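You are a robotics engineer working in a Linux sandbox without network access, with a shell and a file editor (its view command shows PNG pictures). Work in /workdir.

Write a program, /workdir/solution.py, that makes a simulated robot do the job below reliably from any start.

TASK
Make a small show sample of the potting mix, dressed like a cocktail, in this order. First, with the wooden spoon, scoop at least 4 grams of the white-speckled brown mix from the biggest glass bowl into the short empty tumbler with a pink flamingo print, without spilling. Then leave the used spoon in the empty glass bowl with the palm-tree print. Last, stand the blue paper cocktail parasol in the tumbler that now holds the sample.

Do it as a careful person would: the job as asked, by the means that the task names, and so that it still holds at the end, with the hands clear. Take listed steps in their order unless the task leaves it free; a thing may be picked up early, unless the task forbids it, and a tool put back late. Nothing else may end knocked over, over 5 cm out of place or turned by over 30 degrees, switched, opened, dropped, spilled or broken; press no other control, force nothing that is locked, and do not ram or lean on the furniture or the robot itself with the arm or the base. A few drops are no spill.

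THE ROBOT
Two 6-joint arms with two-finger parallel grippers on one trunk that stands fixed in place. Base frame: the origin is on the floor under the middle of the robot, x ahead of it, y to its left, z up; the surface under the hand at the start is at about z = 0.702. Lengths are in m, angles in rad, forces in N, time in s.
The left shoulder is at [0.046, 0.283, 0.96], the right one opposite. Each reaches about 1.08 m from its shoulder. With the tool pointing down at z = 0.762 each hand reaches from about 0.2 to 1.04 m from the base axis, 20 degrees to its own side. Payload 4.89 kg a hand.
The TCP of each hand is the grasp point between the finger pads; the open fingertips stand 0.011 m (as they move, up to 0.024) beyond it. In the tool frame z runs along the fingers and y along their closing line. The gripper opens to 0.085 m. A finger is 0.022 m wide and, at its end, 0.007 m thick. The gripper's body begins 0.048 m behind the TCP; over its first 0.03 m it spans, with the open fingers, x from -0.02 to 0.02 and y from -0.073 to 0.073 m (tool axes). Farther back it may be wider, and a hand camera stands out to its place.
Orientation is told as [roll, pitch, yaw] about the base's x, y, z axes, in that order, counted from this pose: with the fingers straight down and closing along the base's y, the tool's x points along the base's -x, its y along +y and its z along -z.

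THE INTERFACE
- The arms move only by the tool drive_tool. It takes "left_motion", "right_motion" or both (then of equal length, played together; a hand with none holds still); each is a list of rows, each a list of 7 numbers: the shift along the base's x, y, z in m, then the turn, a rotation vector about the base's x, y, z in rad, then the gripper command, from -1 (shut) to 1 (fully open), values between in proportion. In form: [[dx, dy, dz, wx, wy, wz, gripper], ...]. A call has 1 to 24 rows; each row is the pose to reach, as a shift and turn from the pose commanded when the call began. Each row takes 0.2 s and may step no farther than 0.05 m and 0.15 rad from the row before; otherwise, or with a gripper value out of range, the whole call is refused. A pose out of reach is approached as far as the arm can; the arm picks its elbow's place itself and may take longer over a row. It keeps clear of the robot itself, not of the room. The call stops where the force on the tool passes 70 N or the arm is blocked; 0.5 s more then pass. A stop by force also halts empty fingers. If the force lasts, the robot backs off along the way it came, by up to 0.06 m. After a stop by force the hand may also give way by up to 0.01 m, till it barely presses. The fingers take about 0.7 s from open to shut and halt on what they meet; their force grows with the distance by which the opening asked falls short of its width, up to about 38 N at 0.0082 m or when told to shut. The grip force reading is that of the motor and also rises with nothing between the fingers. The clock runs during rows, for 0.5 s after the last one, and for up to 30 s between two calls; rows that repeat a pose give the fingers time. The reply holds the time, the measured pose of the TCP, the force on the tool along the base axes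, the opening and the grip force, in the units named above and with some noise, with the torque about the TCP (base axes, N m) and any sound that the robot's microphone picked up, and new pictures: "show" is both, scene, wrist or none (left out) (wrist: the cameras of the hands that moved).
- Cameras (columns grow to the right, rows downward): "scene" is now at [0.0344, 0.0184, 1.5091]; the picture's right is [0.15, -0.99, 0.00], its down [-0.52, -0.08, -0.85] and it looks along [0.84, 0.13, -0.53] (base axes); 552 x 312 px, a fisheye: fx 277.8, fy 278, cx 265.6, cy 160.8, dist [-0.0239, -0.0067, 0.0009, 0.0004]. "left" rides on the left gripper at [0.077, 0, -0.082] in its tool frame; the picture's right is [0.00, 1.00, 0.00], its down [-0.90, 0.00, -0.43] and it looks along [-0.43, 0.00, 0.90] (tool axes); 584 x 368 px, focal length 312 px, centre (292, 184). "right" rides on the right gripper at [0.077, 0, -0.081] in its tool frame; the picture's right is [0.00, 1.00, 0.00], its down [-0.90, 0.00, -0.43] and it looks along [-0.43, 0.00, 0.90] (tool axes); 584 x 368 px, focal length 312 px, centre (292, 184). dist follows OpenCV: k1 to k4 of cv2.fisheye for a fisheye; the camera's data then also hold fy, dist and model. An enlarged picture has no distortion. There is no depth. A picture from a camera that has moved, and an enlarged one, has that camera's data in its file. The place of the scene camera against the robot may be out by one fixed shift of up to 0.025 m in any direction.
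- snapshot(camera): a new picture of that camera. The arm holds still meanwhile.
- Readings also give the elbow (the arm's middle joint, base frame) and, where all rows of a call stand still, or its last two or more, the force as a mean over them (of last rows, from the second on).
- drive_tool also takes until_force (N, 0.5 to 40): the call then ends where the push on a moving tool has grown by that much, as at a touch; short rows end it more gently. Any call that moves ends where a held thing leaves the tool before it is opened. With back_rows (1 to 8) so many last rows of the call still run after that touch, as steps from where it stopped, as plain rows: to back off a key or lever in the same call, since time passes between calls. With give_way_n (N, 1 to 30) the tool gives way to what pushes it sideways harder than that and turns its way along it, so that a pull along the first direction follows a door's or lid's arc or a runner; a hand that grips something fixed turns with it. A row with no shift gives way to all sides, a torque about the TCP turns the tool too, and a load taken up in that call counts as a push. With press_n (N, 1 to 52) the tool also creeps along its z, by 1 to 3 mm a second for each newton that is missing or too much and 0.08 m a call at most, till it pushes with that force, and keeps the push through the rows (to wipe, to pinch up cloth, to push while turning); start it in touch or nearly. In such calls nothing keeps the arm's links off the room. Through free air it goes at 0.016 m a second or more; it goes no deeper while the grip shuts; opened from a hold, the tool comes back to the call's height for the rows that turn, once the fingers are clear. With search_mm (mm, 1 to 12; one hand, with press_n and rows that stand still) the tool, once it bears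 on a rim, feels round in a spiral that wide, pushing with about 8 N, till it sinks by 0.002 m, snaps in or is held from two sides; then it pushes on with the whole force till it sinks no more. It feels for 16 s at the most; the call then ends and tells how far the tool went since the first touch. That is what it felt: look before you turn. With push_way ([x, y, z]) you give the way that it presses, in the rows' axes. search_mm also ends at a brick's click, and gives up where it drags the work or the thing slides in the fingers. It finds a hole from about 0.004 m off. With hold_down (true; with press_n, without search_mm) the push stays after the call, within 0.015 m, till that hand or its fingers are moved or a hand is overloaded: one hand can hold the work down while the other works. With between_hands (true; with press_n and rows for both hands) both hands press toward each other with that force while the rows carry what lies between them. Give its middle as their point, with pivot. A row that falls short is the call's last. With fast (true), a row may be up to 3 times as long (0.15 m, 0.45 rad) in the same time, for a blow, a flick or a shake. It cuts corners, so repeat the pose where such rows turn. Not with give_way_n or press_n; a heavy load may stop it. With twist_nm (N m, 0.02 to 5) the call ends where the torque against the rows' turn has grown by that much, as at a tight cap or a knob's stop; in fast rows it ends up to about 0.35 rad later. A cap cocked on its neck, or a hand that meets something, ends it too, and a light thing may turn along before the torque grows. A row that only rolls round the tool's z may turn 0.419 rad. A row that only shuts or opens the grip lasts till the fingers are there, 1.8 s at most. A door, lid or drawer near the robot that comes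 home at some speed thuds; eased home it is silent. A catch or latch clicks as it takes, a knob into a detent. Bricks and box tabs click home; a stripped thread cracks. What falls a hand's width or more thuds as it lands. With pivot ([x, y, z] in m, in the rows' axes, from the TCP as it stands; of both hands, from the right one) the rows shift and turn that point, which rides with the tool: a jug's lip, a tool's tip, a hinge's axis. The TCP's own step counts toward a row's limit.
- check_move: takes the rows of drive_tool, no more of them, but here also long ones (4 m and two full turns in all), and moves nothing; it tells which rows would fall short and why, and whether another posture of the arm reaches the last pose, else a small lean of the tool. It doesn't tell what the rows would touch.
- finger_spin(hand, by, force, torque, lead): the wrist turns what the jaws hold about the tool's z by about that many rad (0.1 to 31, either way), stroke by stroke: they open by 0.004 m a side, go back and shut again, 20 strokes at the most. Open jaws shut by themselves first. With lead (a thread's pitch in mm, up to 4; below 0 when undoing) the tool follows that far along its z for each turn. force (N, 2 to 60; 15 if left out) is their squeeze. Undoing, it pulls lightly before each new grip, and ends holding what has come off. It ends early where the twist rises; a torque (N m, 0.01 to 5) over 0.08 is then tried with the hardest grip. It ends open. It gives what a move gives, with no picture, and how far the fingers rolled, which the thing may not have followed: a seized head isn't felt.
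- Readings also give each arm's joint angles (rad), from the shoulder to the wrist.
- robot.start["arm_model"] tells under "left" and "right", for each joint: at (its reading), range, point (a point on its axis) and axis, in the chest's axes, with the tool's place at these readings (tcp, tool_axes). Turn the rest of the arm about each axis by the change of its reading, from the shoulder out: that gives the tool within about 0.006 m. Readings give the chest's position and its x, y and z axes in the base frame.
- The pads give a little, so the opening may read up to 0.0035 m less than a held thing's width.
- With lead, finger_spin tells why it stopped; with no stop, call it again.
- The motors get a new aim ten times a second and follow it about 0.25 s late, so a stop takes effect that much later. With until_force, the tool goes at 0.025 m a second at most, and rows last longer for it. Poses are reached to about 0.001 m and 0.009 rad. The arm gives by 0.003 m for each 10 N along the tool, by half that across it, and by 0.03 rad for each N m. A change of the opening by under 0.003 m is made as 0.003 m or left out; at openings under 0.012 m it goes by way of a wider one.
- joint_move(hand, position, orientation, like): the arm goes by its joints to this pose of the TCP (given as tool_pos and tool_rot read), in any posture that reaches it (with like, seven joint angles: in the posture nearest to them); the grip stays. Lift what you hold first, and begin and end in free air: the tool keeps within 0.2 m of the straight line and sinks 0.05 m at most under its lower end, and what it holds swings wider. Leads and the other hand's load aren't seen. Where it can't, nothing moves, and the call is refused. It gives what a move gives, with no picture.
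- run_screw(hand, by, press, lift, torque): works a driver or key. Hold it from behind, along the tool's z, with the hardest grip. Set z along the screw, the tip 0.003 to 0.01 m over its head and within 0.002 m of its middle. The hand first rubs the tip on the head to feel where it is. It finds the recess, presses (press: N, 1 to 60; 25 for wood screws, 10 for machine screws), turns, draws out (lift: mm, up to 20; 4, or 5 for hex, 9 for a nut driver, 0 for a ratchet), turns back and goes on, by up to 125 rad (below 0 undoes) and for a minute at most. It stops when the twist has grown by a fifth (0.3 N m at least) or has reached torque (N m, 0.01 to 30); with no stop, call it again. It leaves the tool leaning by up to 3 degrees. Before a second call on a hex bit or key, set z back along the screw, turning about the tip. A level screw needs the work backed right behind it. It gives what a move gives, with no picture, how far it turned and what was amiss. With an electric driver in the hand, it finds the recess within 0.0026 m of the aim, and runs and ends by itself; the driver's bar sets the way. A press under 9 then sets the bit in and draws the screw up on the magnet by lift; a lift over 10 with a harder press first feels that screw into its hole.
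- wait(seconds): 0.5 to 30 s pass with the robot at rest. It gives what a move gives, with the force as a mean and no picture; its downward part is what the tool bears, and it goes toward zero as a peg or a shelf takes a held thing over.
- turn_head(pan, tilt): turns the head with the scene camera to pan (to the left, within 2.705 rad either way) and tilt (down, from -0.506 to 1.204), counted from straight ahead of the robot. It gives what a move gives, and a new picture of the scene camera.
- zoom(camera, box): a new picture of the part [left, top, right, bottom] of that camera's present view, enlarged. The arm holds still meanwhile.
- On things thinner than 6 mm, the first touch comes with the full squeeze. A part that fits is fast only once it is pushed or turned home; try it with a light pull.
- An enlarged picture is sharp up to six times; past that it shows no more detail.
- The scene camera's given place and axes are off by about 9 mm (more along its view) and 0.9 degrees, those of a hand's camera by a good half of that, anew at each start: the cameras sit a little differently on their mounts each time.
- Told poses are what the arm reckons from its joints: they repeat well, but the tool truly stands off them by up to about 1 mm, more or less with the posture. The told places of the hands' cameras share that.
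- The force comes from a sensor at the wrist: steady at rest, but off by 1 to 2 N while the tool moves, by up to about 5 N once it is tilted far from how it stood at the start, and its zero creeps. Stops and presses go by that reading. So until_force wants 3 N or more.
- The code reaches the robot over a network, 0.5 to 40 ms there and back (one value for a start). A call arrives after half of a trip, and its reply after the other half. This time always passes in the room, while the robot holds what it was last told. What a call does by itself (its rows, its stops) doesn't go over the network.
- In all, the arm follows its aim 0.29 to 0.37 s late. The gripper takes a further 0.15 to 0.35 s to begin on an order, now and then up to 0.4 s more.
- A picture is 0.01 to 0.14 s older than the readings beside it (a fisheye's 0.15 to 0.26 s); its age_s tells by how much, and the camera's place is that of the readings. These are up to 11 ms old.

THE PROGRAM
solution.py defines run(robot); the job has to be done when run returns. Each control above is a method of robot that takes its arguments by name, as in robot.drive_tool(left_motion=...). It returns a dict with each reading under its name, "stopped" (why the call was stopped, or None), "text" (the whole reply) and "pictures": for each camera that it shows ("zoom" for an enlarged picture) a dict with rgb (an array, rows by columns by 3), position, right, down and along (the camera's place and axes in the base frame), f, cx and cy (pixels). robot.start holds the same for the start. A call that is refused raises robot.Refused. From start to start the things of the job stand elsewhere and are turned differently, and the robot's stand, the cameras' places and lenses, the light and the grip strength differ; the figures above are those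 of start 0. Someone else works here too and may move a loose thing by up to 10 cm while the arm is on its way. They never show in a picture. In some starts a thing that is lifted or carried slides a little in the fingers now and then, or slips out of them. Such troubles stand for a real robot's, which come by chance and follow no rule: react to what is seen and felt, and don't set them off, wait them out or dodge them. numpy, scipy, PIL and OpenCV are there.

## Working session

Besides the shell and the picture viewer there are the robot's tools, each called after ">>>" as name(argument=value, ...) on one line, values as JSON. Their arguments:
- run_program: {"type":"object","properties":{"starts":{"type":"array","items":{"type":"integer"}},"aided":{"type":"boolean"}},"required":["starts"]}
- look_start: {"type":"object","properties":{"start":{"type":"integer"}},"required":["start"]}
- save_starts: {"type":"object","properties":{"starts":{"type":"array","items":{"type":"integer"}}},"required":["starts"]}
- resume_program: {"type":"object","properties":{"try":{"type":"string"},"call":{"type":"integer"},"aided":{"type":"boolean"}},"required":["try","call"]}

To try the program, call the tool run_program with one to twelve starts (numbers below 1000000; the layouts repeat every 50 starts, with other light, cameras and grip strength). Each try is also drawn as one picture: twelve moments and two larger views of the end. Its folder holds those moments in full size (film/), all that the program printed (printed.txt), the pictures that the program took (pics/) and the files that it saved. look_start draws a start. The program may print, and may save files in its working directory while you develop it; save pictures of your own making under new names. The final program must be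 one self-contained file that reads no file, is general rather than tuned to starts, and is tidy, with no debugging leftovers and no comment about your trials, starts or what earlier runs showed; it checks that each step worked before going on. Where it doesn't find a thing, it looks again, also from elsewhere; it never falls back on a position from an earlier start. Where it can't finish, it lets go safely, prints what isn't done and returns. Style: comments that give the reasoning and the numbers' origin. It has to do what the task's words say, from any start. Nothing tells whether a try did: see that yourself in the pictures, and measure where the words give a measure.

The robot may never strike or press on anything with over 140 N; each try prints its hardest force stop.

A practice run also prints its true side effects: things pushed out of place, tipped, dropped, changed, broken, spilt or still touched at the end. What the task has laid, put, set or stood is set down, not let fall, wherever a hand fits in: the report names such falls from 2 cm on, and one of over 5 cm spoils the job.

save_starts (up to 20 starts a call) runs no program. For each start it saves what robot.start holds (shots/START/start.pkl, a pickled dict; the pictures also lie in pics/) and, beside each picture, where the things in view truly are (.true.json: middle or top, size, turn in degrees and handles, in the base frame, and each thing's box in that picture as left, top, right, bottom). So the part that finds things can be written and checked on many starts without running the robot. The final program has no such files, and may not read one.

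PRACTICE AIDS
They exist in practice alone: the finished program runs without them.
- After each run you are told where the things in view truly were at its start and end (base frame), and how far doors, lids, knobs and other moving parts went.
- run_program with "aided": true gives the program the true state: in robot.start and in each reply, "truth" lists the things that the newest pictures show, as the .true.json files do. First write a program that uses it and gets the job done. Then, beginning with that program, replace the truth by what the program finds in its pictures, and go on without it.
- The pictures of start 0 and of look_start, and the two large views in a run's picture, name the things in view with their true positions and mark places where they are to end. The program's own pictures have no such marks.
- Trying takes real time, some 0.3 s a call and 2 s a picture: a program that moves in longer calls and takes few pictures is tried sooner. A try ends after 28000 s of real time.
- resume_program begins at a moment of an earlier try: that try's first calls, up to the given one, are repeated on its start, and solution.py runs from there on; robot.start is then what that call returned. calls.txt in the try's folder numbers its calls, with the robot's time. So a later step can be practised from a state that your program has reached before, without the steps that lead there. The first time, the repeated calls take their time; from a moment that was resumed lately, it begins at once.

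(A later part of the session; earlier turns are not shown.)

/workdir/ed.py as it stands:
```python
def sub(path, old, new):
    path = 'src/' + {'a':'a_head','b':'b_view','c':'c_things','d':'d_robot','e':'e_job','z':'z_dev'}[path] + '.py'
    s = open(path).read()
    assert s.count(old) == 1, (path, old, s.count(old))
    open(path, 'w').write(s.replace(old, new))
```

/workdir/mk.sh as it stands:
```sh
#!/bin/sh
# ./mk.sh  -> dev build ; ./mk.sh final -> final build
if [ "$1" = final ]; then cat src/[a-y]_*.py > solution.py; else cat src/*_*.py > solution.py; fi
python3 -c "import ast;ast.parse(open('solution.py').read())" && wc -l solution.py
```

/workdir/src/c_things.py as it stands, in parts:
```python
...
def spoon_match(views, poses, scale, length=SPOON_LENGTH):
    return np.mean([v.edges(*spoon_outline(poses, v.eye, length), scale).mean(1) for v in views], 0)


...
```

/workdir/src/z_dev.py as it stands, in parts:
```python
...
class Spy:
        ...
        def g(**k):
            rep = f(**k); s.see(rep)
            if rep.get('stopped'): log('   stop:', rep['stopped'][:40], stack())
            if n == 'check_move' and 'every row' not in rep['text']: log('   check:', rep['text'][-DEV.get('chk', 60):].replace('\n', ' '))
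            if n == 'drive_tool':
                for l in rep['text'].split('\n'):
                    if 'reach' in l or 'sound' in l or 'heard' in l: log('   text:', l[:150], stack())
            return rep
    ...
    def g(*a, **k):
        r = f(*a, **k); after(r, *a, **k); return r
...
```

```bash
cd /workdir && cat src/d_robot.py
```

```text
# ---------------------------------------------------------------- the robot

def gripper_shell():
    """Points on the gripper and on its camera's underside, in the hand's axes,
    with the fingers open just enough for the spoon's handle."""
    heights = np.arange(0, 0.141, 0.005)
    bends = (0, 0.030, 0.046, 0.086, 0.100, 0.110)  # above the fingertips
    across = np.interp(heights, bends, (0.021, 0.023, 0.047, 0.067, 0.067, 0.038))
    along = np.interp(heights, bends, (0.011, 0.011, 0.015, 0.020, 0.020, 0.038))
    layers = [square(1, 0.2) * (x, y, 0) + (z - FINGERTIP) * UP for x, y, z in zip(along, across, heights)]
    layers.append(square(0.02, 0.004) + CAMERA_AT - 0.012 * UP)
    return np.reshape(layers, (-1, 3))


GRIPPER = gripper_shell()


def gripper_at(hand):
    return hand[:3] + turn_of(hand).apply(GRIPPER)


def clearance(points, glassware):
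    """The least distance of the points from any (glass, middle); below zero,
    they meet it. Nothing gets under a bowl's flare from above, so its outside
    counts as upright, while its inside narrows by 0.3 of the depth."""
    gaps = []
    for glass, middle in glassware:
        out = np.linalg.norm(points[:, :2] - middle[:2], axis=1) - glass.radius
        above = points[:, 2] - glass.rim
        beside = np.maximum(out, 0.3 * np.minimum(above, 0) - out) - 0.002
        gaps.append(np.where((beside > 0) & (above > 0), np.hypot(beside, above), np.maximum(beside, above)))
    return np.min(gaps)


def crowding(points, glassware, views):
    """A cost for bringing these points among the things on the table; endless if
    they meet a glass. Other things are no taller than the glassware, and a place
    is surely free of them where a camera sees bare wood behind it."""
    room = clearance(points, glassware)
    doubt = np.mean((points[:, 2] < BIG.rim) * (1 - np.max([v.has("wood", points) for v in views], 0)))
    return 7 * doubt + 100 * max(0, 0.012 - room) if room > 0.002 else np.inf


def enlarged(robot, camera, lens, offset, reach):
    """An enlarged picture of the square at offset from the lens's centre."""
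    size = np.array(lens["rgb"].shape[1::-1])
    reach = min(reach, size.min() / 2)
    middle = np.clip(offset + (lens["cx"], lens["cy"]), reach, size - reach)
    box = [int(edge) for edge in (*(middle - reach), *(middle + reach))]
    return robot.zoom(camera=camera, box=box)["pictures"]["zoom"]


class Head:
    """The scene camera. It takes in the whole table without turning, so one
    correction holds for all its pictures."""

    def __init__(self, robot):
        self.robot = robot
        self.lens = robot.turn_head(pan=0.0, tilt=0.85)["pictures"]["scene"]
        self.error = (np.eye(3), np.zeros(3))

    def picture(self, point, half):
        sight = point - self.lens["position"]
        x, y, z = (sight @ self.lens[k] for k in ("right", "down", "along"))
        # In a fisheye, the distance from the centre goes with the angle.
        offset = self.lens["f"] * np.arctan2(np.hypot(x, y), z) * unit([x, y + 1e-9])
        return enlarged(self.robot, "scene", self.lens, offset, self.lens["f"] * half / np.linalg.norm(sight))

    def look(self, point, half):
        return View(self.picture(point, half), *self.error)

    def match(self, places):
        """Correct the camera by rims whose places are known. The rims fit better
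        as the correction improves, so it is repeated. Gives whether all agree."""
        pictures = [self.picture(place, glass.radius + 0.08) for glass, place in places.items()]
        eye = np.array(self.lens["position"])
        for _ in range(3):
            turn, shift = self.error
            seen = np.array([find_rims(View(picture, turn, shift), glass, place, 0.06)[0][0]
                             for picture, (glass, place) in zip(pictures, places.items())])
            self.error, agreed = head_error(eye, (seen - eye - shift) @ turn + eye, np.array([*places.values()]))
        return agreed


class Arm:
    """One arm with its gripper and camera. Moves are given as poses of the thing
    that it holds, or of the hand while that is empty."""

    def __init__(self, robot, side):
        self.robot, self.side = robot, side
        self.lens = robot.start["pictures"][side]
        self.mount = pose_of()
        # Beside the work and out of the head camera's way.
        self.rest = pose_of((0.40, 0.45 if side == "left" else -0.45, 1.12))
        self.width = OPEN
        self.release()
        self.note(robot.start)

    def release(self):
        self.hold = pose_of()  # the hand's pose in the held thing's axes
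        self.taken_at = None   # that thing's pose when it was taken

    @property
    def place(self):
        return compose(self.pose, inverse(self.hold))

    def note(self, reply):
        self.pose = np.r_[reply[self.side + "_tool_pos"], reply[self.side + "_tool_rot"][::-1]]
        self.gap = reply[self.side + "_opening"]

    def rows(self, poses):
        turns = (turn_of(poses) * turn_of(self.pose).inv()).as_rotvec()
        grip = np.full((len(poses), 1), 2 * self.width / OPEN - 1)
        return {self.side + "_motion": np.hstack([poses[:, :3] - self.pose[:3], turns, grip]).tolist()}

    def drive(self, poses, **options):
        """One call. Gives False if it ended at a touch that was asked for."""
        reply = self.robot.drive_tool(**self.rows(poses), **options)
        self.note(reply)
        stopped = reply["stopped"] or ""
        # Shut on nothing, the opening reads under 0.001; on the knob, 0.003.
        if self.taken_at is not None and ("left the tool" in stopped or self.gap < 0.0015):
            self.release()
            raise Slipped
        if "as much as was asked" in stopped:
            return False
        if stopped or np.linalg.norm(self.pose[:3] - poses[-1, :3]) > 0.015:
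            raise GiveUp(f"the {self.side} arm stopped short ({stopped or 'out of reach'})")
        return True

    def curve(self, waypoints):
        """The hand's smooth way through waypoints, as a function on 0 to 1."""
        knots = np.array([self.place, *waypoints])
        # The wrist can't turn through the heading that points back at its shoulder.
        ahead = -0.3 * np.sign(self.rest[1])
        knots[:, 3] = (knots[:, 3] - ahead + np.pi) % (2 * np.pi) + ahead - np.pi
        marks = np.cumsum(np.r_[0, 0.3 + np.maximum(row_sizes(knots), row_sizes(compose(knots, self.hold)))])
        way = PchipInterpolator(marks / marks[-1], knots)
        return lambda shares: compose(way(shares), self.hold)

    def reaches(self, target):
        poses = self.curve([target])(np.linspace(0, 1, 25)[1:])
        return "every row is in reach" in self.robot.check_move(**self.rows(poses))["text"]

    def move(self, *waypoints, pace=0.9, touch=None):
        """Move at no more than pace times the top speed. Each call starts and ends
        gently. With touch, stop at so many N, and give False if that happened."""
        way = self.curve(waypoints)
        for count in itertools.count(2):
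            calls = -(-count // 24)
            eased = (1 - np.cos(np.linspace(0, np.pi, -(-count // calls) + 1)[1:])) / 2
            poses = way((np.arange(calls)[:, None] + eased).ravel() / calls)
            if row_sizes(np.vstack([self.pose, poses])).max() <= pace:
                break
        options = {"until_force": touch} if touch else {}
        return all(self.drive(part, **options) for part in np.split(poses, calls))

    def travel(self, target, pace=0.9, height=0.97):
        """Up, across and down. The height clears the plant beside the bowls. Up
        there, the lower pitch keeps the wrist nearer, which spares reach."""
        over = [pose_of(at(p, height), p[3], min(p[4], target[4]), p[5])
                for p in (self.place, target) if p[2] < height - 0.01]
        self.move(*(over if apart(self.place, target) > 0.03 else []), target, pace=pace)

    def fingers(self, width):
        self.release()
        self.width = width
        self.drive(np.tile(self.pose, (4, 1)))

    def take(self, hold, thickness):
        """Shut on a thing. Gives whether it is held; if not, it opens again."""
        width = self.width
        self.fingers(0)
        # The pads give, so the opening may read up to 0.0035 short.
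        if not max(0.002, thickness - 0.004) < self.gap < thickness + 0.003:
            self.fingers(width)
            return False
        self.hold = hold
        self.taken_at = self.place
        return True

    def put(self, place):
        """Set the held thing down from above, let go of it and rise."""
        self.move(place, touch=3)
        place = self.place
        self.fingers(AJAR)
        self.move(raised(self.pose, 0.1))
        return place

    def put_back(self):
        """Return the held thing, high enough for it to hang loose on the way."""
        self.travel(raised(self.taken_at, 0.1), pace=0.6, height=1.07)
        self.put(self.taken_at)

    def park(self):
        if apart(self.pose, self.rest) > 0.01:
            self.travel(self.rest)

    def look(self, point=None, half=None):
        """The camera's whole view, or an enlarged one around a point."""
        axes = axes_of(self.pose) @ CAMERA_AXES
        if point is None:
            picture = self.robot.snapshot(camera=self.side)["pictures"][self.side]
        else:
            local = (point - self.pose[:3] - axes_of(self.pose) @ CAMERA_AT) @ axes
            scale = self.lens["f"] / local[2]
            picture = enlarged(self.robot, self.side, self.lens, scale * local[:2], scale * half)
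        return View(picture, axes @ axes_of(self.mount) @ axes.T, axes @ self.mount[:3])

    def face(self, point):
        """Bring the camera to look at a point, from a height that keeps the fingers
        over the plants: down on near things, and at a slant on far ones. Gives
        False, and stays, if that is out of reach."""
        slant = np.clip(1.3 * (point[0] - 0.4), 0, 0.8)
        distance = max(0.3, (1.08 - point[2]) / np.cos(slant))
        # The camera looks 0.45 rad off the fingers; 0.4 keeps the point clear of them.
        camera = compose(pose_of(point, pitch=-slant), pose_of(distance * UP, pitch=0.4))
        hand = compose(camera, pose_of(-CAMERA_AT))
        if not self.reaches(hand):
            return False
        self.width = OPEN
        self.travel(hand)
        return True

    def step(self, shift):
        """Shift the hand for a second view, if that is in reach."""
        aside = self.pose + pose_of(shift)
        return self.reaches(aside) and self.move(aside)

    def calibrate(self):
        """Picture the open fingers against three parts of the table."""
        pictures = []
        for y, pitch in ((0.30, 0.6), (0.38, 0.8), (0.45, 0.5)):
            self.move(pose_of((0.36, y * np.sign(self.rest[1]), 1.08), pitch=pitch))
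            pictures.append(self.robot.snapshot(camera=self.side)["pictures"][self.side])
        self.mount = mount_error(pictures)
        self.park()


def row_sizes(poses):
    """The steps between poses, as shares of a row's limits (0.05 m, 0.15 rad)."""
    return np.maximum(np.linalg.norm(np.diff(poses[:, :3], axis=0), axis=1) / 0.05,
                      (turn_of(poses[1:]) * turn_of(poses[:-1]).inv()).magnitude() / 0.15)
```

```bash
cd /workdir && sed -n 1,290p src/e_job.py
```

```text
# ---------------------------------------------------------------- the job

# A fit's quality is the share of the outline that shows. Clutter and wood grain
# reach about 0.25; things in plain view give 0.45 and more.
LIKELY, SURE = 0.25, 0.36

# A grain weighs a third of a gram or more, so 12 make the 4 g. The count of
# them errs low by about a fifth, which is the margin.
ENOUGH = 12

# The working hold has the handle right across the pads and
# just clear of the hand camera. The fingers then fit inside the big bowl.
WORKING_HOLDS = [spoon_hold(back, deg(36), 0.008) for back in (0.14, 0.135, 0.13)]
# The fingertips take the parasol's knob right down to its paper: straight on if
# it stands; and if it lies, at the paper's own slope and just clear of it, since a
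# touch would send it skidding. Where the knob is out of reach, they reach 0.012
# past the stick, at leans that keep the camera off the table when it is laid down.
STANDING_HOLDS = [parasol_hold(APEX - 0.0005, 0)]
LYING_HOLDS = [parasol_hold(APEX + 0.001, lean, 0.005) for lean in deg([-22, 22])]
STICK_HOLDS = [compose(parasol_hold(0.035 - STICK_TIP, lean), pose_of(-0.012 * UP))
               for lean in deg([-115, -100, 100, 115, 130])]

# Ways of the spoon's tip, as (ahead of the glass's middle, height, pitch in
# degrees, and perhaps roll).
# The scoop dives in steeply, pushes on with the handle just over the rim, and
# levels out as it rises. Rocking it then sheds what would fall off on the way.
OVER_MIX = [(0.04, BIG.rim + 0.07, 5), (0.01, MIX + 0.06, 32)]
SCOOP = [(-0.003, MIX + 0.030, 40), (-0.003, MIX + 0.010, 40), (0.024, MIX - 0.022, 38),
         (0.048, MIX - 0.029, 32), (0.066, MIX - 0.020, 25), (0.072, MIX + 0.005, 17),
         (0.062, MIX + 0.035, 7), (0.050, MIX + 0.065, 0)]
SHED = [(0.05, MIX + 0.065, 3, 15), (0.05, MIX + 0.065, 3, -15), (0.05, MIX + 0.065, 0), (0.03, MIX + 0.10, -3)]
# The load lies from 0.04 behind the tip to 0.01 beyond it. The pour starts with
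# that over the opening, and dips the tip in as it tilts, so nothing can roll
# off outside. The grains cling up to about 60 degrees.
OVER_TUMBLER = [(r, TUMBLER.rim + z, p) for r, z, p in ((-0.02, 0.07, -3), (0.015, 0.03, 1))]
POUR = [(r, TUMBLER.rim + z, p) for r, z, p in (
    (0.015, 0.019, 6), (0.015, 0.0, 20), (0.014, -0.010, 30), (0.012, -0.018, 40), (0.009, -0.024, 50),
    (0.005, -0.028, 60), (0.001, -0.030, 70), (-0.004, -0.032, 82))]
OUT_OF_TUMBLER = [(r, TUMBLER.rim + z, p) for r, z, p in ((-0.006, 0.02, 80), (0.02, 0.07, 20))]
# The pour heaps the mix up toward 120 degrees; these sides of the floor stay bare.
BARE_SIDES = deg([-150, 30, -60])
# In a bowl it is let go with the head and the handle a few mm over their rests.
RESTS = {BIG: (0.055, MIX - 0.003, 20), EMPTY: (0.050, FLOOR + 0.002, 32)}


def tries(count, trouble):
    """Count off attempts, and give up when none is left."""
    yield from range(count)
    raise GiveUp(trouble)


class Job:
    def __init__(self, robot):
        self.left, self.right = Arm(robot, "left"), Arm(robot, "right")
        self.head = Head(robot)
        self.places = {}     # the middle of each glass's rim, as last seen
        self.spoon = None    # its pose when it last rested
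        self.bad_grips = []  # places of the gripper that gave no hold on the spoon

    # ------------------------------------------------------------ finding

    def overviews(self):
        """Views of the table with their middles: from the head, and for as long
        as the caller goes on asking, from the hands."""
        for spots in ([(0.45, -0.05), (0.80, -0.02)], [(0.55, -0.35), (0.55, 0.30)]):
            self.left.park()
            self.right.park()
            yield from [(self.head.look(at(spot, 0.75), 0.3), spot) for spot in spots]
        for spot in itertools.product((0.35, 0.6, 0.85), (-0.3, -0.05, 0.2)):
            arm = self.left if spot[1] > 0 else self.right
            if arm.face(at(spot, 0.75)):
                view = arm.look()
                arm.park()
                yield view, spot

    def find_glassware(self):
        """Pick the three glasses out, and measure each from close by."""
        places = {}
        for view, spot in self.overviews():
            for glass in (TUMBLER, EMPTY, BIG):
                for place, quality in [] if glass in places else find_rims(view, glass, spot, 0.3):
                    if quality > LIKELY and is_described(view, glass, place) and self.right.face(place):
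                        place, quality = find_rims(self.right.look(), glass, place, 0.12)[0]
                        if quality > SURE:
                            places[glass] = place
                            break
            if len(places) == 3:
                return places
        raise GiveUp("not found: " + ", ".join(g.name for g in (TUMBLER, EMPTY, BIG) if g not in places))

    def survey(self):
        self.left.calibrate()
        self.right.calibrate()
        # The cameras only disagree if something was moved between their looks.
        for _ in tries(3, "the cameras don't agree on where the glassware is"):
            self.places = self.find_glassware()
            self.right.park()
            if self.head.match(self.places):
                return

    def track(self, glass, view):
        """Update a glass's place. Gives how far it has moved; None if unseen."""
        old = self.places[glass]
        new, quality = fit_rim(view, glass, old)
        if quality > LIKELY and apart(new, old) < 0.004:
            return 0.0
        new, quality = find_rims(view, glass, old, 0.12)[0]
        if quality < SURE:
            return None
        self.places[glass] = new
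        return apart(new, old)

    def glass_stands(self, glass, arm, view=None):
        """Whether a glass is seen where it was, by the head or else by a hand."""
        moved = self.track(glass, view or self.head.look(self.places[glass], glass.radius + 0.13))
        if moved is None:
            moved = self.track(glass, arm.look())
        return moved is not None and moved < 0.004

    def glassware_near(self, place, view):
        """The task's glasses and any small bowls, as (glass, middle)."""
        small = [(SMALL, middle) for middle, quality in find_rims(view, SMALL, place, 0.25) if quality > SURE]
        return [*self.places.items(), *small]

    def bowl_with(self, pose):
        """The bowl that a spoon at this pose leans in, if any."""
        head = spoon_point(pose, SPOON_HEAD[0])
        return next((glass for glass in (BIG, EMPTY) if apart(head, self.places[glass]) < glass.radius - 0.02
                     and head[2] < glass.rim and pose[4] > deg(8)), None)

    def spoon_guesses(self):
        """Rough poses of the spoon: where it was left, then wherever it shows."""
        if self.spoon is not None:
            yield self.spoon
        for view, spot in self.overviews():
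            fits = find_spoons(view, spot, 0.3)[:2]
            for glass in (BIG, EMPTY):
                if view.shows(self.places[glass]):
                    fits += find_spoons(view, self.places[glass], glass.radius, glass)[:1]
            yield from (pose for pose, quality in sorted(fits, key=lambda fit: -fit[1]) if quality > LIKELY)

    def find_spoon(self):
        """Measure the resting spoon from two sides. Gives those views."""
        for guess in self.spoon_guesses():
            if not self.right.face(spoon_point(guess)):
                continue
            views = [self.right.look()]
            fits = [fit_spoon(views, guess), *find_spoons(views[0], guess, 0.15, self.bowl_with(guess))]
            pose, quality = max(fits, key=lambda fit: fit[1])
            # A step across the handle shows how high each part of it is.
            across = level(pose[3] + np.pi / 2)
            if quality > LIKELY and self.right.step(-0.1 * across * np.sign(across @ (1, 1, 0))):
                views.append(self.right.look())
                pose, quality = measure_spoon(views, pose)
                # Clutter seldom fits in both views, so a little less will do.
                if quality > SURE - 0.05:
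                    self.spoon = pose
                    return views
        raise GiveUp("the spoon is nowhere to be seen")

    # ------------------------------------------------------------ the spoon

    def close_in(self, arm, stages, all_still, pace=0.9):
        """Go through stages with a look at each. If something has been moved
        meanwhile, back out to the first of them and give False."""
        way_back = []
        for stage in stages:
            (arm.move if way_back else arm.travel)(stage, pace=pace)
            if not all_still():
                if way_back:
                    arm.move(*way_back, pace=pace)
                return False
            way_back.insert(0, stage)
        return True

    def spoon_lies_still(self):
        """Whether the resting spoon and the glassware by it are where they were. The
        gripper may hide them, so only what is plainly seen elsewhere has moved."""
        view = self.head.look(spoon_point(self.spoon), 0.28)
        if any([self.track(glass, view) for glass, place in self.places.items()
                if apart(place, self.right.pose) < glass.radius + 0.2]):
            return False

        def shift(pose):
            return apart(spoon_point(pose, SPOON_HEAD[0]), spoon_point(self.spoon, SPOON_HEAD[0]))

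        pose, quality = fit_spoon([view], self.spoon)
        if quality < LIKELY or shift(pose) > 0.012:
            pose, quality = find_spoons(view, self.spoon, 0.15, self.bowl_with(self.spoon))[0]
        return quality < SURE or shift(pose) < 0.012

    def way_out(self, glassware):
        """The shift that draws the lying spoon from under a bowl's flare; lifted
        straight up, it would shove the bowl."""
        shift = np.zeros(3)
        for glass, middle in [] if self.bowl_with(self.spoon) else glassware:
            nearest = min(spoon_rim(self.spoon) - middle, key=lambda offset: np.hypot(*offset[:2]))
            under = glass.radius + 0.003 - np.hypot(*nearest[:2])
            if 0 < under < glass.radius - glass.floor and nearest[2] < -0.04:
                shift += under * unit(at(nearest, 0))
        return shift

    def carrying_holds(self, glassware, views):
        """Holds on the resting spoon that leave the gripper room, the best first.
        Behind 0.21 the fingers stay outside a bowl that the spoon is laid in."""
        rated, way_out = [], self.way_out(glassware)
        for back, lean in itertools.product(np.arange(0.10, 0.261, 0.01), deg(np.arange(-20, 31, 10))):
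            # As deep a hold as the table allows.
            sunk = TABLE - gripper_at(compose(self.spoon, spoon_hold(back, lean, 0.010)))[:, 2].min()
            hold = spoon_hold(back, lean, 0.010 + max(0, sunk) / np.cos(self.spoon[4] - lean))
            points = gripper_at(compose(self.spoon, hold))
            # Leaning fingers get only a corner on a lying handle, and that holds it
            # badly far from its balance point at 0.12.
            weakness = abs(lean) * (0.5 + 10 * abs(back - 0.12) * (sunk > 0))
            cost = (crowding(points, glassware, views) + 50 * max(0, 0.002 - clearance(points + way_out, glassware))
                    + weakness + 3 * abs(back - 0.22) + 0.4 * (back < 0.205)
                    + sum(np.linalg.norm(points.mean(0) - bad) < 0.02 for bad in self.bad_grips))
            if cost < np.inf:
                rated.append((cost, hold))
        rated.sort(key=lambda pair: pair[0])
        return [hold for cost, hold in rated if cost < rated[0][0] + 0.7]

    def working_holds(self):
        """Working holds that the spoon allows as it rests."""
        return [hold for hold in WORKING_HOLDS if self.bowl_with(self.spoon) is BIG
                and clearance(gripper_at(compose(self.spoon, hold)), self.places.items()) > 0.003]

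    def first_in_reach(self, holds, *glasses):
        """The first hold in which the arm reaches over the spoon and, with 0.015 to
        spare, over its rest in these bowls."""
        poses = [raised(self.spoon, 0.14)]
        for glass in glasses:
            ahead, _, pitch = RESTS[glass]
            poses += self.tip_way(glass, [(ahead + 0.015, glass.rim, pitch)])
        return next((h for h in holds if all(self.right.reaches(compose(p, h)) for p in poses)), None)

    def grip_spoon(self, hold):
        """Gives whether the spoon is in the hand."""
        arm = self.right
        grip = compose(self.spoon, hold)
        arm.width = AJAR
        if not self.close_in(arm, [raised(grip, up) for up in (0.14, 0.08, 0.03)], self.spoon_lies_still):
            return False
        # Over the table the fingertips feel for it, then rise by what they gain
        # in length as they shut.
        on_table = gripper_at(grip)[:, 2].min() < TABLE + 0.003
        if not arm.move(raised(grip, -0.005 * on_table), touch=4):
            arm.move(raised(arm.pose, 0.002))
        if arm.pose[2] > grip[2] + 0.007:
            self.bad_grips.append(gripper_at(grip).mean(0))
        elif self.spoon_lies_still() and arm.take(hold, 2 * HANDLE):
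            return True
        arm.move(raised(grip, 0.14))
        return False

    def carry_spoon(self, views, glass):
        """Take the resting spoon to a bowl. If it lies so hemmed in that no hold
        suits both ends of the way, it is only moved to where there is more room."""
        arm, glassware = self.right, self.glassware_near(spoon_point(self.spoon), views[0])
        holds = self.carrying_holds(glassware, views)
        through = self.first_in_reach(holds, glass)
        hold = self.first_in_reach(holds) if through is None else through
        if hold is None or not self.grip_spoon(hold):
            return
        if self.bowl_with(self.spoon) is None:
            arm.move(arm.place + pose_of(self.way_out(glassware) + 0.003 * UP), touch=4)
            arm.move(raised(arm.place, 0.2), pace=0.7)
            self.check_hold(self.head.look(spoon_point(arm.place), 0.22))
        if through is not None:
            return self.lay_spoon(glass)

        def cost(pose):
            hands = [gripper_at(compose(pose, h)) for h in (hold, spoon_hold(0.22, 0, 0.02))]
            return crowding(np.vstack([spoon_rim(pose), *hands]), glassware, views)

        flat = pose_of(at(self.spoon, TABLE + HANDLE), self.spoon[3])
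        aside = min((flat + pose_of(shift) for shift in square(0.08, 0.02).reshape(-1, 3)), key=cost)
        arm.travel(raised(aside, 0.03), pace=0.7)
        self.spoon = arm.put(aside)

    def check_hold(self, view):
        """Allow for how the spoon now sits in the hand. If it has swung far down,
        the hold is too weak, and it is put back to be taken another way."""
        arm = self.right
        hold, quality = fit_hold(view, arm.pose, arm.hold)
        if quality > 0.17 and arm.hold[4] - hold[4] > deg(20):
            self.bad_grips.append(gripper_at(compose(arm.taken_at, arm.hold)).mean(0))
            arm.put_back()
            raise Slipped
        if quality > 0.17:
```

```bash
cd /workdir && sed -n 290,560p src/e_job.py; cat src/z_dev.py; cat rep.py
```

```text
        if quality > 0.17:
            arm.hold = hold

    def glass_and_hold(self, glass):
        """Look at a glass and the held spoon. Gives whether the glass stands where it did."""
        view = self.head.look((self.places[glass] + self.right.pose[:3]) / 2, 0.22)
        # Once the spoon dips, the gripper hides its head.
        if self.right.place[4] < deg(10):
            self.check_hold(view)
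        return self.glass_stands(glass, self.right, view)

    def tip_way(self, glass, way, swing=0.0):
        """Spoon poses along a way, in an upright plane through a glass's middle,
        or swung aside from that about the near rim."""
        x, y, _ = self.places[glass] - (0.046, -0.283, 0)
        # The far bowls are best reached along the line from the shoulder. By the
        # near tumbler the arm clears its trunk with the spoon pointing left and back.
        heading = deg(120) if glass is TUMBLER else np.arctan2(y, x) + deg(5)
        near = self.places[glass] - glass.radius * level(heading)
        heading += swing
        return [pose_of(at(near, z) + (glass.radius + ahead) * level(heading), heading, *deg(angles))
                for ahead, z, *angles in way]

    def bring_spoon(self, glass, way, pace, swing=0.0):
        """Bring the held spoon to a glass by stages, following it if it is moved."""
        for _ in tries(6, f"the {glass.name} doesn't stay in sight and in place"):
            if self.close_in(self.right, self.tip_way(glass, way, swing), lambda: self.glass_and_hold(glass), pace):
                return

    def lay_spoon(self, glass):
        """Set the held spoon down with its head in a bowl and its handle on the rim."""
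        arm = self.right
        ahead, height, pitch = RESTS[glass]
        self.bring_spoon(glass, [(ahead - 0.01, glass.rim + 0.07, 5), (ahead, glass.rim, pitch)], pace=0.7)
        # Fingers that would meet the rim keep the handle higher.
        rests = self.tip_way(glass, [(ahead, height, pitch + more) for more in range(0, 20, 2)])
        free = (r for r in rests if clearance(gripper_at(compose(r, arm.hold)), self.places.items()) > 0.003)
        self.spoon = arm.put(next(free, rests[-1]))

    def take_spoon_to_work(self):
        """Only fingertips can take a spoon off the table, and in them it would
        pivot. So it is first laid in the big bowl, where its handle stands free."""
        for _ in tries(8, "no hold on the spoon"):
            views = self.find_spoon()
            hold = self.first_in_reach(self.working_holds(), BIG)
            if hold is None:
                self.carry_spoon(views, BIG)
            elif self.grip_spoon(hold):
                return

    def scoop(self, swing):
        self.bring_spoon(BIG, OVER_MIX, 0.6, swing)
        self.right.move(*self.tip_way(BIG, SCOOP, swing), pace=0.3, touch=10)
        self.right.move(*self.tip_way(BIG, SHED, swing), pace=0.6)

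    def pour(self):
        self.bring_spoon(TUMBLER, OVER_TUMBLER, pace=0.9)
        self.right.move(*self.tip_way(TUMBLER, POUR), pace=0.35)
        self.right.move(*self.tip_way(TUMBLER, OUT_OF_TUMBLER), pace=0.7)

    def grains_in_tumbler(self):
        for _ in tries(3, "the tumbler is out of sight"):
            if self.left.face(self.places[TUMBLER]) and self.glass_stands(TUMBLER, self.left):
                view = self.left.look(self.places[TUMBLER], 0.05)
                self.places[TUMBLER], _ = fit_rim(view, TUMBLER, self.places[TUMBLER])
                self.left.park()
                return count_grains(view, self.places[TUMBLER])

    def fill_tumbler(self):
        for count in tries(6, "too little mix has reached the tumbler"):
            try:
                self.take_spoon_to_work()
                # A scoop leaves a furrow, so further ones go to either side of it.
                self.scoop(swing=deg((0, 12, -12)[count % 3]))
                self.pour()
                self.lay_spoon(BIG)
            except Slipped:
                self.spoon = None
                self.right.park()
            if self.grains_in_tumbler() >= ENOUGH:
                return

    def leave_spoon(self):
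        for _ in tries(8, "the spoon doesn't come to rest in the empty bowl"):
            views = self.find_spoon()
            if self.bowl_with(self.spoon) is EMPTY:
                self.right.park()
                return
            try:
                self.carry_spoon(views, EMPTY)
            except Slipped:
                self.spoon = None

    # ------------------------------------------------------------ the parasol

    def measure_parasol(self, place):
        """Its pose from two close views, or None if it isn't there. Where the paper
        shows edge-on or shaded, the fit fails, and further sides are tried."""
        arm = self.left
        if not arm.face(place):
            return None
        views = [arm.look(place, 0.12)]
        place = guess_canopy(views[0])
        for shift in [] if place is None else [(-0.03, -0.12, 0), (0, 0.24, 0), (0.1, -0.12, 0)]:
            if arm.step(shift):
                view = arm.look(place, 0.065)
                pose, miss = min((measure_canopy([other, view], place) for other in views), key=lambda fit: fit[1])
                if miss < 0.001:
                    return pose
                views.append(view)
        return None

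    def find_parasol(self, *last_seen):
        for place in itertools.chain(last_seen, (guess_canopy(view) for view, _ in self.overviews())):
            pose = None if place is None else self.measure_parasol(place)
            if pose is not None:
                return pose
        raise GiveUp("the parasol is nowhere to be seen")

    def easiest(self, poses, holds, view=None):
        """Of these poses of the parasol and holds, turned any way about its stick, the
        pair in reach that has the hand most upright, ahead and on its own side.
        With a view, it also keeps the gripper off the things in it."""
        arm = self.left
        glassware = view and self.glassware_near(poses[0], view)

        def cost(pair):
            hand = compose(*pair)
            points = gripper_at(hand)
            # The wrist's turn ends near the headings that point back at its shoulder.
            if points[:, 2].min() < TABLE + 0.001 or not deg(-150) < hand[3] < deg(120):
                return np.inf
            wrist = compose(hand, pose_of(0.25 * UP))
            return (2 * tilt_of(hand) + 0.2 * abs(hand[3]) + 2 * apart(wrist, arm.rest)
                    + (crowding(points, glassware, [view]) if view else 0))

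        turned = [compose(pose_of(heading=turn), hold) for hold in holds for turn in deg(range(0, 360, 15))]
        free = [pair for pair in sorted(itertools.product(poses, turned), key=cost)[:30] if cost(pair) < np.inf]
        return next((pair for pair in free if all(arm.reaches(raised(compose(*pair), up)) for up in (0.1, 0))), None)

    def take_parasol(self, pose):
        """Gives the hand's hold on it, or None if it wasn't caught."""
        arm, views = self.left, []
        tilt = tilt_of(pose)
        stands = tilt < deg(45)
        view = None if stands else arm.look()
        choices = [STANDING_HOLDS] if stands else [LYING_HOLDS] * int(tilt < deg(100)) + [STICK_HOLDS]
        _, hold = next(filter(None, (self.easiest([pose], holds, view) for holds in choices)), (None, None))
        if hold is None:
            return None

        def still():
            """The looks on the way in also measure it anew, and better. The fingers
            may hide much of a fallen one."""
            nonlocal pose
            view = arm.look(pose[:3], 0.055)
            seen, miss = fit_canopy([view], [pose])
            if miss > 0.001:
                return not stands
            if np.linalg.norm(seen[:3] - pose[:3]) > (0.006 if views else 0.015):
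                return False
            views.append(view)
            pose, _ = fit_canopy(views, [seen])
            return True

        def short_of_grip(by):
            return compose(compose(pose, hold), pose_of(by * UP))

        arm.width = 0.02
        if not self.close_in(arm, map(short_of_grip, (0.11, 0.06, 0.02)), still):
            return None
        arm.move(short_of_grip(0), touch=3)
        taken = arm.take(pose_of(), KNOB)
        # Out of a glass it is drawn along its stick.
        arm.move(short_of_grip(0.115) if stands else raised(arm.pose, 0.115), pace=0.6)
        return hold if taken else None

    def lay_parasol(self, hold):
        """Held by its stick, it is laid on its side on bare table, which frees its knob."""
        arm = self.left
        middle = at(self.places[TUMBLER], TABLE) + (0.03, 0.17, 0)
        view = self.head.look(middle, 0.2)
        spot = min(middle + square(0.06, 0.02).reshape(-1, 3),
                   key=lambda spot: crowding(spot + disc(0.08), self.places.items(), [view]))
        # Its ribs touch the table, and its tip is 0.01 over it.
        poses = [pose_of(spot + 0.035 * UP, heading, deg(78)) for heading in deg(range(0, 360, 45))]
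        pair = self.easiest(poses, [hold], view)
        if pair is None:
            raise GiveUp("no room to lay the parasol down")
        arm.travel(raised(compose(*pair), 0.06))
        arm.put(compose(*pair))
        return pair[0]

    def set_parasol(self, hold, side):
        """So little mix can't hold it up, and let go in the middle it would swing
        far over. So its tip is set near the wall, and its stick against the rim."""
        arm = self.left

        def upright(tip_height):
            return pose_of(at(self.places[TUMBLER], tip_height + STICK_TIP))

        _, hold = self.easiest([upright(FLOOR)], [hold]) or (None, None)
        if hold is None:
            raise GiveUp("the tumbler is out of reach")
        for _ in tries(6, "the tumbler doesn't stay in sight and in place"):
            stages = [compose(upright(TUMBLER.rim + up), hold) for up in (0.06, 0.012)]
            if self.close_in(arm, stages, lambda: self.glass_stands(TUMBLER, arm)):
                break
        arm.move(compose(upright(FLOOR + 0.035), hold))
        tip = at(self.places[TUMBLER], FLOOR + 0.001) + 0.020 * level(side)
        pose = compose(pose_of(tip, 0, deg(7) * np.cos(side), -deg(7) * np.sin(side)), pose_of(STICK_TIP * UP))
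        arm.put(compose(pose, hold))
        return pose

    def in_tumbler(self, pose):
        tip = compose(pose, pose_of(-STICK_TIP * UP))
        self.glass_stands(TUMBLER, self.left)
        return apart(tip, self.places[TUMBLER]) < TUMBLER.radius + 0.005 and tip[2] < TUMBLER.rim - 0.03

    def stand_parasol(self):
        pose, settings = self.find_parasol(), 0
        for _ in tries(10, "the parasol doesn't come to stand in the tumbler"):
            was_set = False
            with suppress(Slipped):
                hold = self.take_parasol(pose)
                if hold is not None and hold[2] < 0:
                    pose = self.lay_parasol(hold)
                elif hold is not None:
                    pose, was_set = self.set_parasol(hold, BARE_SIDES[settings % 3]), True
                    settings += 1
            pose = self.find_parasol(pose[:3])
            # If it has slid along the rim into a deep lean, another side is tried.
            if was_set and self.in_tumbler(pose) and (tilt_of(pose) < deg(20) or settings >= 3):
                self.left.park()
                return

    def let_go(self):
        """Put back whatever a hand still holds, and draw the hands clear."""
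        for arm in (self.right, self.left):
            with suppress(GiveUp, Slipped, arm.robot.Refused):
                if arm.taken_at is not None:
                    arm.put_back()
            with suppress(GiveUp, Slipped, arm.robot.Refused):
                arm.park()


def run(robot):
    job = Job(robot)
    steps = [("find the glassware", job.survey),
             ("scoop the sample into the tumbler", job.fill_tumbler),
             ("leave the spoon in the empty bowl", job.leave_spoon),
             ("stand the parasol in the tumbler", job.stand_parasol)]
    for count, (_, step) in enumerate(steps):
        try:
            step()
        except (GiveUp, robot.Refused) as trouble:
            print(f"Stopped: {trouble}. Not done:", "; ".join(name for name, _ in steps[count:]))
            job.let_go()
            return
    print("Done.")


# ================================================================ DEV ONLY
import pickle, sys, time, traceback
np.set_printoptions(suppress=True, linewidth=200, precision=3)
DEV = dict(truth={}, t=0.0, n=0, job=None, pos={})
NAMES = {BIG: 'big palm-print bowl', EMPTY: 'medium palm-print bowl', TUMBLER: 'flamingo tumbler'}
LOG = open('log.txt', 'w')
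def log(*a):
    print('%5.1f' % DEV['t'], *a, file=LOG, flush=True)
def mm(x): return np.round(np.array(x) * 1000).astype(int)
def dg(x): return np.round(np.degrees(x), 1)
def tc(name):
    t = DEV['truth'].get(name); return None if t is None else np.array(t['centre'])
def stack(): return '>'.join(f.name for f in traceback.extract_stack() if f.name in Job.__dict__)
class Spy:
    def __init__(s, robot): s.r = robot; s.start = robot.start; s.Refused = robot.Refused; s.see(robot.start)
    def see(s, rep):
        DEV['t'] = rep.get('time_s', DEV['t'])
        for t in rep.get('truth') or []:
            k = t['name'] + ('2' if t['name'] == 'flamingo tumbler' and t['centre'][0] > 0.8 else '')
            DEV['truth'][k] = t; c = np.array(t['centre']); j = DEV['job']
            held = j and ((k == 'wooden spoon' and j.right.taken_at is not None) or (k == 'paper cocktail parasol' and j.left.taken_at is not None))
            if k in DEV['pos'] and np.linalg.norm(c - DEV['pos'][k]) > (0.004 if 'spoon' in k or 'parasol' in k else 0.0012) and not held: log('   * MOVED', k, mm(c - DEV['pos'][k]), 'tilt', t.get('tilt'), stack())
            DEV['pos'][k] = c
    def __getattr__(s, n):
        f = getattr(s.r, n)
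        def g(**k):
            rep = f(**k); s.see(rep)
            if rep.get('stopped'): log('   stop:', rep['stopped'][:40], stack())
            if n == 'check_move' and 'every row' not in rep['text']: log('   check:', rep['text'][-DEV.get('chk', 60):].replace('\n', ' '))
            if n == 'drive_tool':
                for l in rep['text'].split('\n'):
                    if 'reach' in l or 'sound' in l or 'heard' in l: log('   text:', l[:150], stack())
            return rep
        return g
def patch(owner, name, after):
    f = owner[name] if isinstance(owner, dict) else getattr(owner, name)
    def g(*a, **k):
        r = f(*a, **k); after(r, *a, **k); return r
    if isinstance(owner, dict): owner[name] = g
    else: setattr(owner, name, g)
def keep(v, who, *a, **k):
    j = DEV['job']; DEV['n'] += 1; v.n = DEV['n']
    pickle.dump(dict(rgb=np.uint8(v.rgb), axes=v.axes, eye=v.eye, focal=v.focal, centre=v.centre, cam=getattr(who, 'side', 'head'), stack=stack(), truth=dict(DEV['truth']),
                     right=j.right.pose, left=j.left.pose, hold=j.right.hold, spoon=j.spoon, places={g.name: p for g, p in j.places.items()}, t=DEV['t']), open('v%03d.pkl' % DEV['n'], 'wb'))
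def spoon_err(pose):
    t = DEV['truth'].get('wooden spoon')
    if t is None: return ''
    return 'err c', mm((np.array(t['centre']) - pose[:3]) @ axes_of(pose) + [0.1495, 0, -0.002]).tolist(), 'h', mm((np.array(t['handles'][0]) - pose[:3]) @ axes_of(pose) + [0.2095, 0, 0]).tolist()
def par_err(pose):
    c = tc('paper cocktail parasol')
    return '' if c is None else mm((c - pose[:3]) @ axes_of(pose) + [0, 0, 0.0322])
def gerr(g, p):
    c = tc(NAMES[g]); return '' if c is None else mm((p - c)[:2])
patch(Head, 'look', keep); patch(Arm, 'look', keep)
patch(Arm, 'calibrate', lambda r, s: log('mount', s.side, mm(s.mount[:3]), dg(s.mount[3])))
patch(Head, 'match', lambda r, s, p: log('head', r, mm(s.error[1]), *[(g.name, mm(q)[:2].tolist(), gerr(g, q)) for g, q in p.items()]))
patch(Job, 'track', lambda r, s, g, v: log('  track', v.n, g.name, r if not r else mm(r), 'q %.2f' % fit_rim(v, g, s.places[g])[1], gerr(g, s.places[g])))
patch(Job, 'find_spoon', lambda r, s: log('spoon', r[0].n, mm(s.spoon[:3]), dg(s.spoon[3:5]), 'q %.2f' % spoon_match(r, s.spoon[None], 0.002)[0], *spoon_err(s.spoon)))
patch(Job, 'spoon_lies_still', lambda r, s: log('  still', DEV['n'], r))
patch(Job, 'grip_spoon', lambda r, s, h: log('grip', r, mm(h[[0, 2]]), dg(-h[4]), mm(s.right.hold[[0, 2]]), dg(-s.right.hold[4]), s.right.gap, *(spoon_err(s.right.place) if r else '')))
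patch(globals(), 'fit_hold', lambda r, v, hand, h: log('  hold', v.n, mm(r[0][[0, 2]]), dg(-r[0][4]), 'q %.2f' % r[1], *spoon_err(compose(hand, inverse(r[0])))))
patch(globals(), 'fit_canopy', lambda r, vs, p: log('  canopy', vs[-1].n, len(vs), mm(r[0][:3]), dg(tilt_of(r[0])), DEV['truth'].get('paper cocktail parasol', {}).get('tilt'), 'miss %.1f' % (r[1] * 1000), par_err(r[0])))
patch(Job, 'easiest', lambda r, s, p, h, v=None: log('  easiest', len(h), r if r is None else (mm(r[1][:3]), dg(compose(*r)[3:]))))
patch(Job, 'lay_spoon', lambda r, s, g: log('laid', g.name, dg(s.spoon[4]), *spoon_err(s.spoon)))
patch(Job, 'scoop', lambda r, s, swing: (s.head.look(s.right.place[:3], 0.08), log('scooped', DEV['n'])))
patch(Job, 'pour', lambda r, s: log('poured'))
patch(Job, 'grains_in_tumbler', lambda r, s: (log('count', DEV['n'], '%.1f' % r), print('count %.1f' % r)))
patch(Job, 'take_parasol', lambda r, s, p: log('parasol taken', r is not None, s.left.gap, '' if r is None else par_err(compose(s.left.pose, inverse(r)))))
patch(Job, 'set_parasol', lambda r, s, h, side: log('parasol set', dg(side), par_err(r)))
_init = Job.__init__
def _job_init(s, robot): _init(s, robot); DEV['job'] = s
Job.__init__ = _job_init
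_run = run
def run(robot):
    t0 = time.time()
    try: _run(Spy(robot))
    except Exception: traceback.print_exc(file=LOG); print(traceback.format_exc()[-600:])
    log('end; real %.0f s' % (time.time() - t0))
exec(open('loads.py').read().split("if __name__")[0])
items=[]
for f in sorted(glob.glob('runs/%s_*/log.txt'%sys.argv[1])):
    r=f.split('/')[1]; L=open(f).read().split('\n'); print('==',r)
    for l in L:
        if 'stirrer' in l or 'straw' in l: continue
        if 'wooden spoon' in l and 'lay_spoon' in l and max(abs(int(x)) for x in re.search(r'\[(.*?)\]',l)[1].split())<13: continue
        if 'stop:' in l and 'force' in l and 'grip_spoon' in l: continue
        if re.search('MOVED|stop:|text:|False|None|Trace|Error',l) or re.search(r'track \d+ [a-z ]+ [1-9]',l): print('  ',re.sub(' +',' ',l)[:150])
    hs=[l for l in L if re.search(r'^ *[\d.]+ +(hold|grip True|laid|spoon) ',l) and 'err' in l]
    E=np.array([[int(x) for x in re.search(r'err c \[(.*?)\]',l)[1].split(',')] for l in hs]) if hs else np.zeros((1,3))
    print('   err range',E.min(0),E.max(0),[re.sub(' +',' ',l)[:62] for l in L if 'canopy' in l][-1:])
    for m in re.finditer(r'count (\d+) ([\d.]+)',open(f).read()):
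        v=lv(r,int(m[1])); items.append((crop(v,at(v.p['places']['tumbler'],0.73),0.06,260),f'{r[9:]}: {m[2]}'))
sheet(items,cols=6,size=260)
```

```bash
cd /workdir && cp -r src src_bak4 && python3 - <<'EOF'
from ed import sub
sub('c', """        # Seen from behind, a slide looks much like a pivot, but is seldom over 0.005.
        doubt = 0.05 * ((g[:, 0] - back) / 0.01) ** 2 + 0.1 * abs(g[:, 1] - lean) + 0.02 * (g[:, 2] / 0.004) ** 2
        return spoon_match([view], poses + g[:, 2:] * across, scale) - doubt

    guesses = np.array(list(itertools.product(back + np.arange(-0.021, 0.007, 0.003),
""", """        # Seen from behind, a slide looks much like a pivot, so a change has to earn
        # its keep: least for a slide backward, which is the way that the mix pushes.
        slide, pivot = g[:, 0] - back, abs(g[:, 1] - lean)
        doubt = np.maximum(9 * slide, -3 * slide) + 0.3 * np.minimum(pivot, 0.15) + 0.02 * (g[:, 2] / 0.004) ** 2
        return spoon_match([view], poses + g[:, 2:] * across, scale) - doubt

    guesses = np.array(list(itertools.product(back + np.arange(-0.024, 0.013, 0.003),
""")
EOF
./mk.sh
```

```text
1434 solution.py
```

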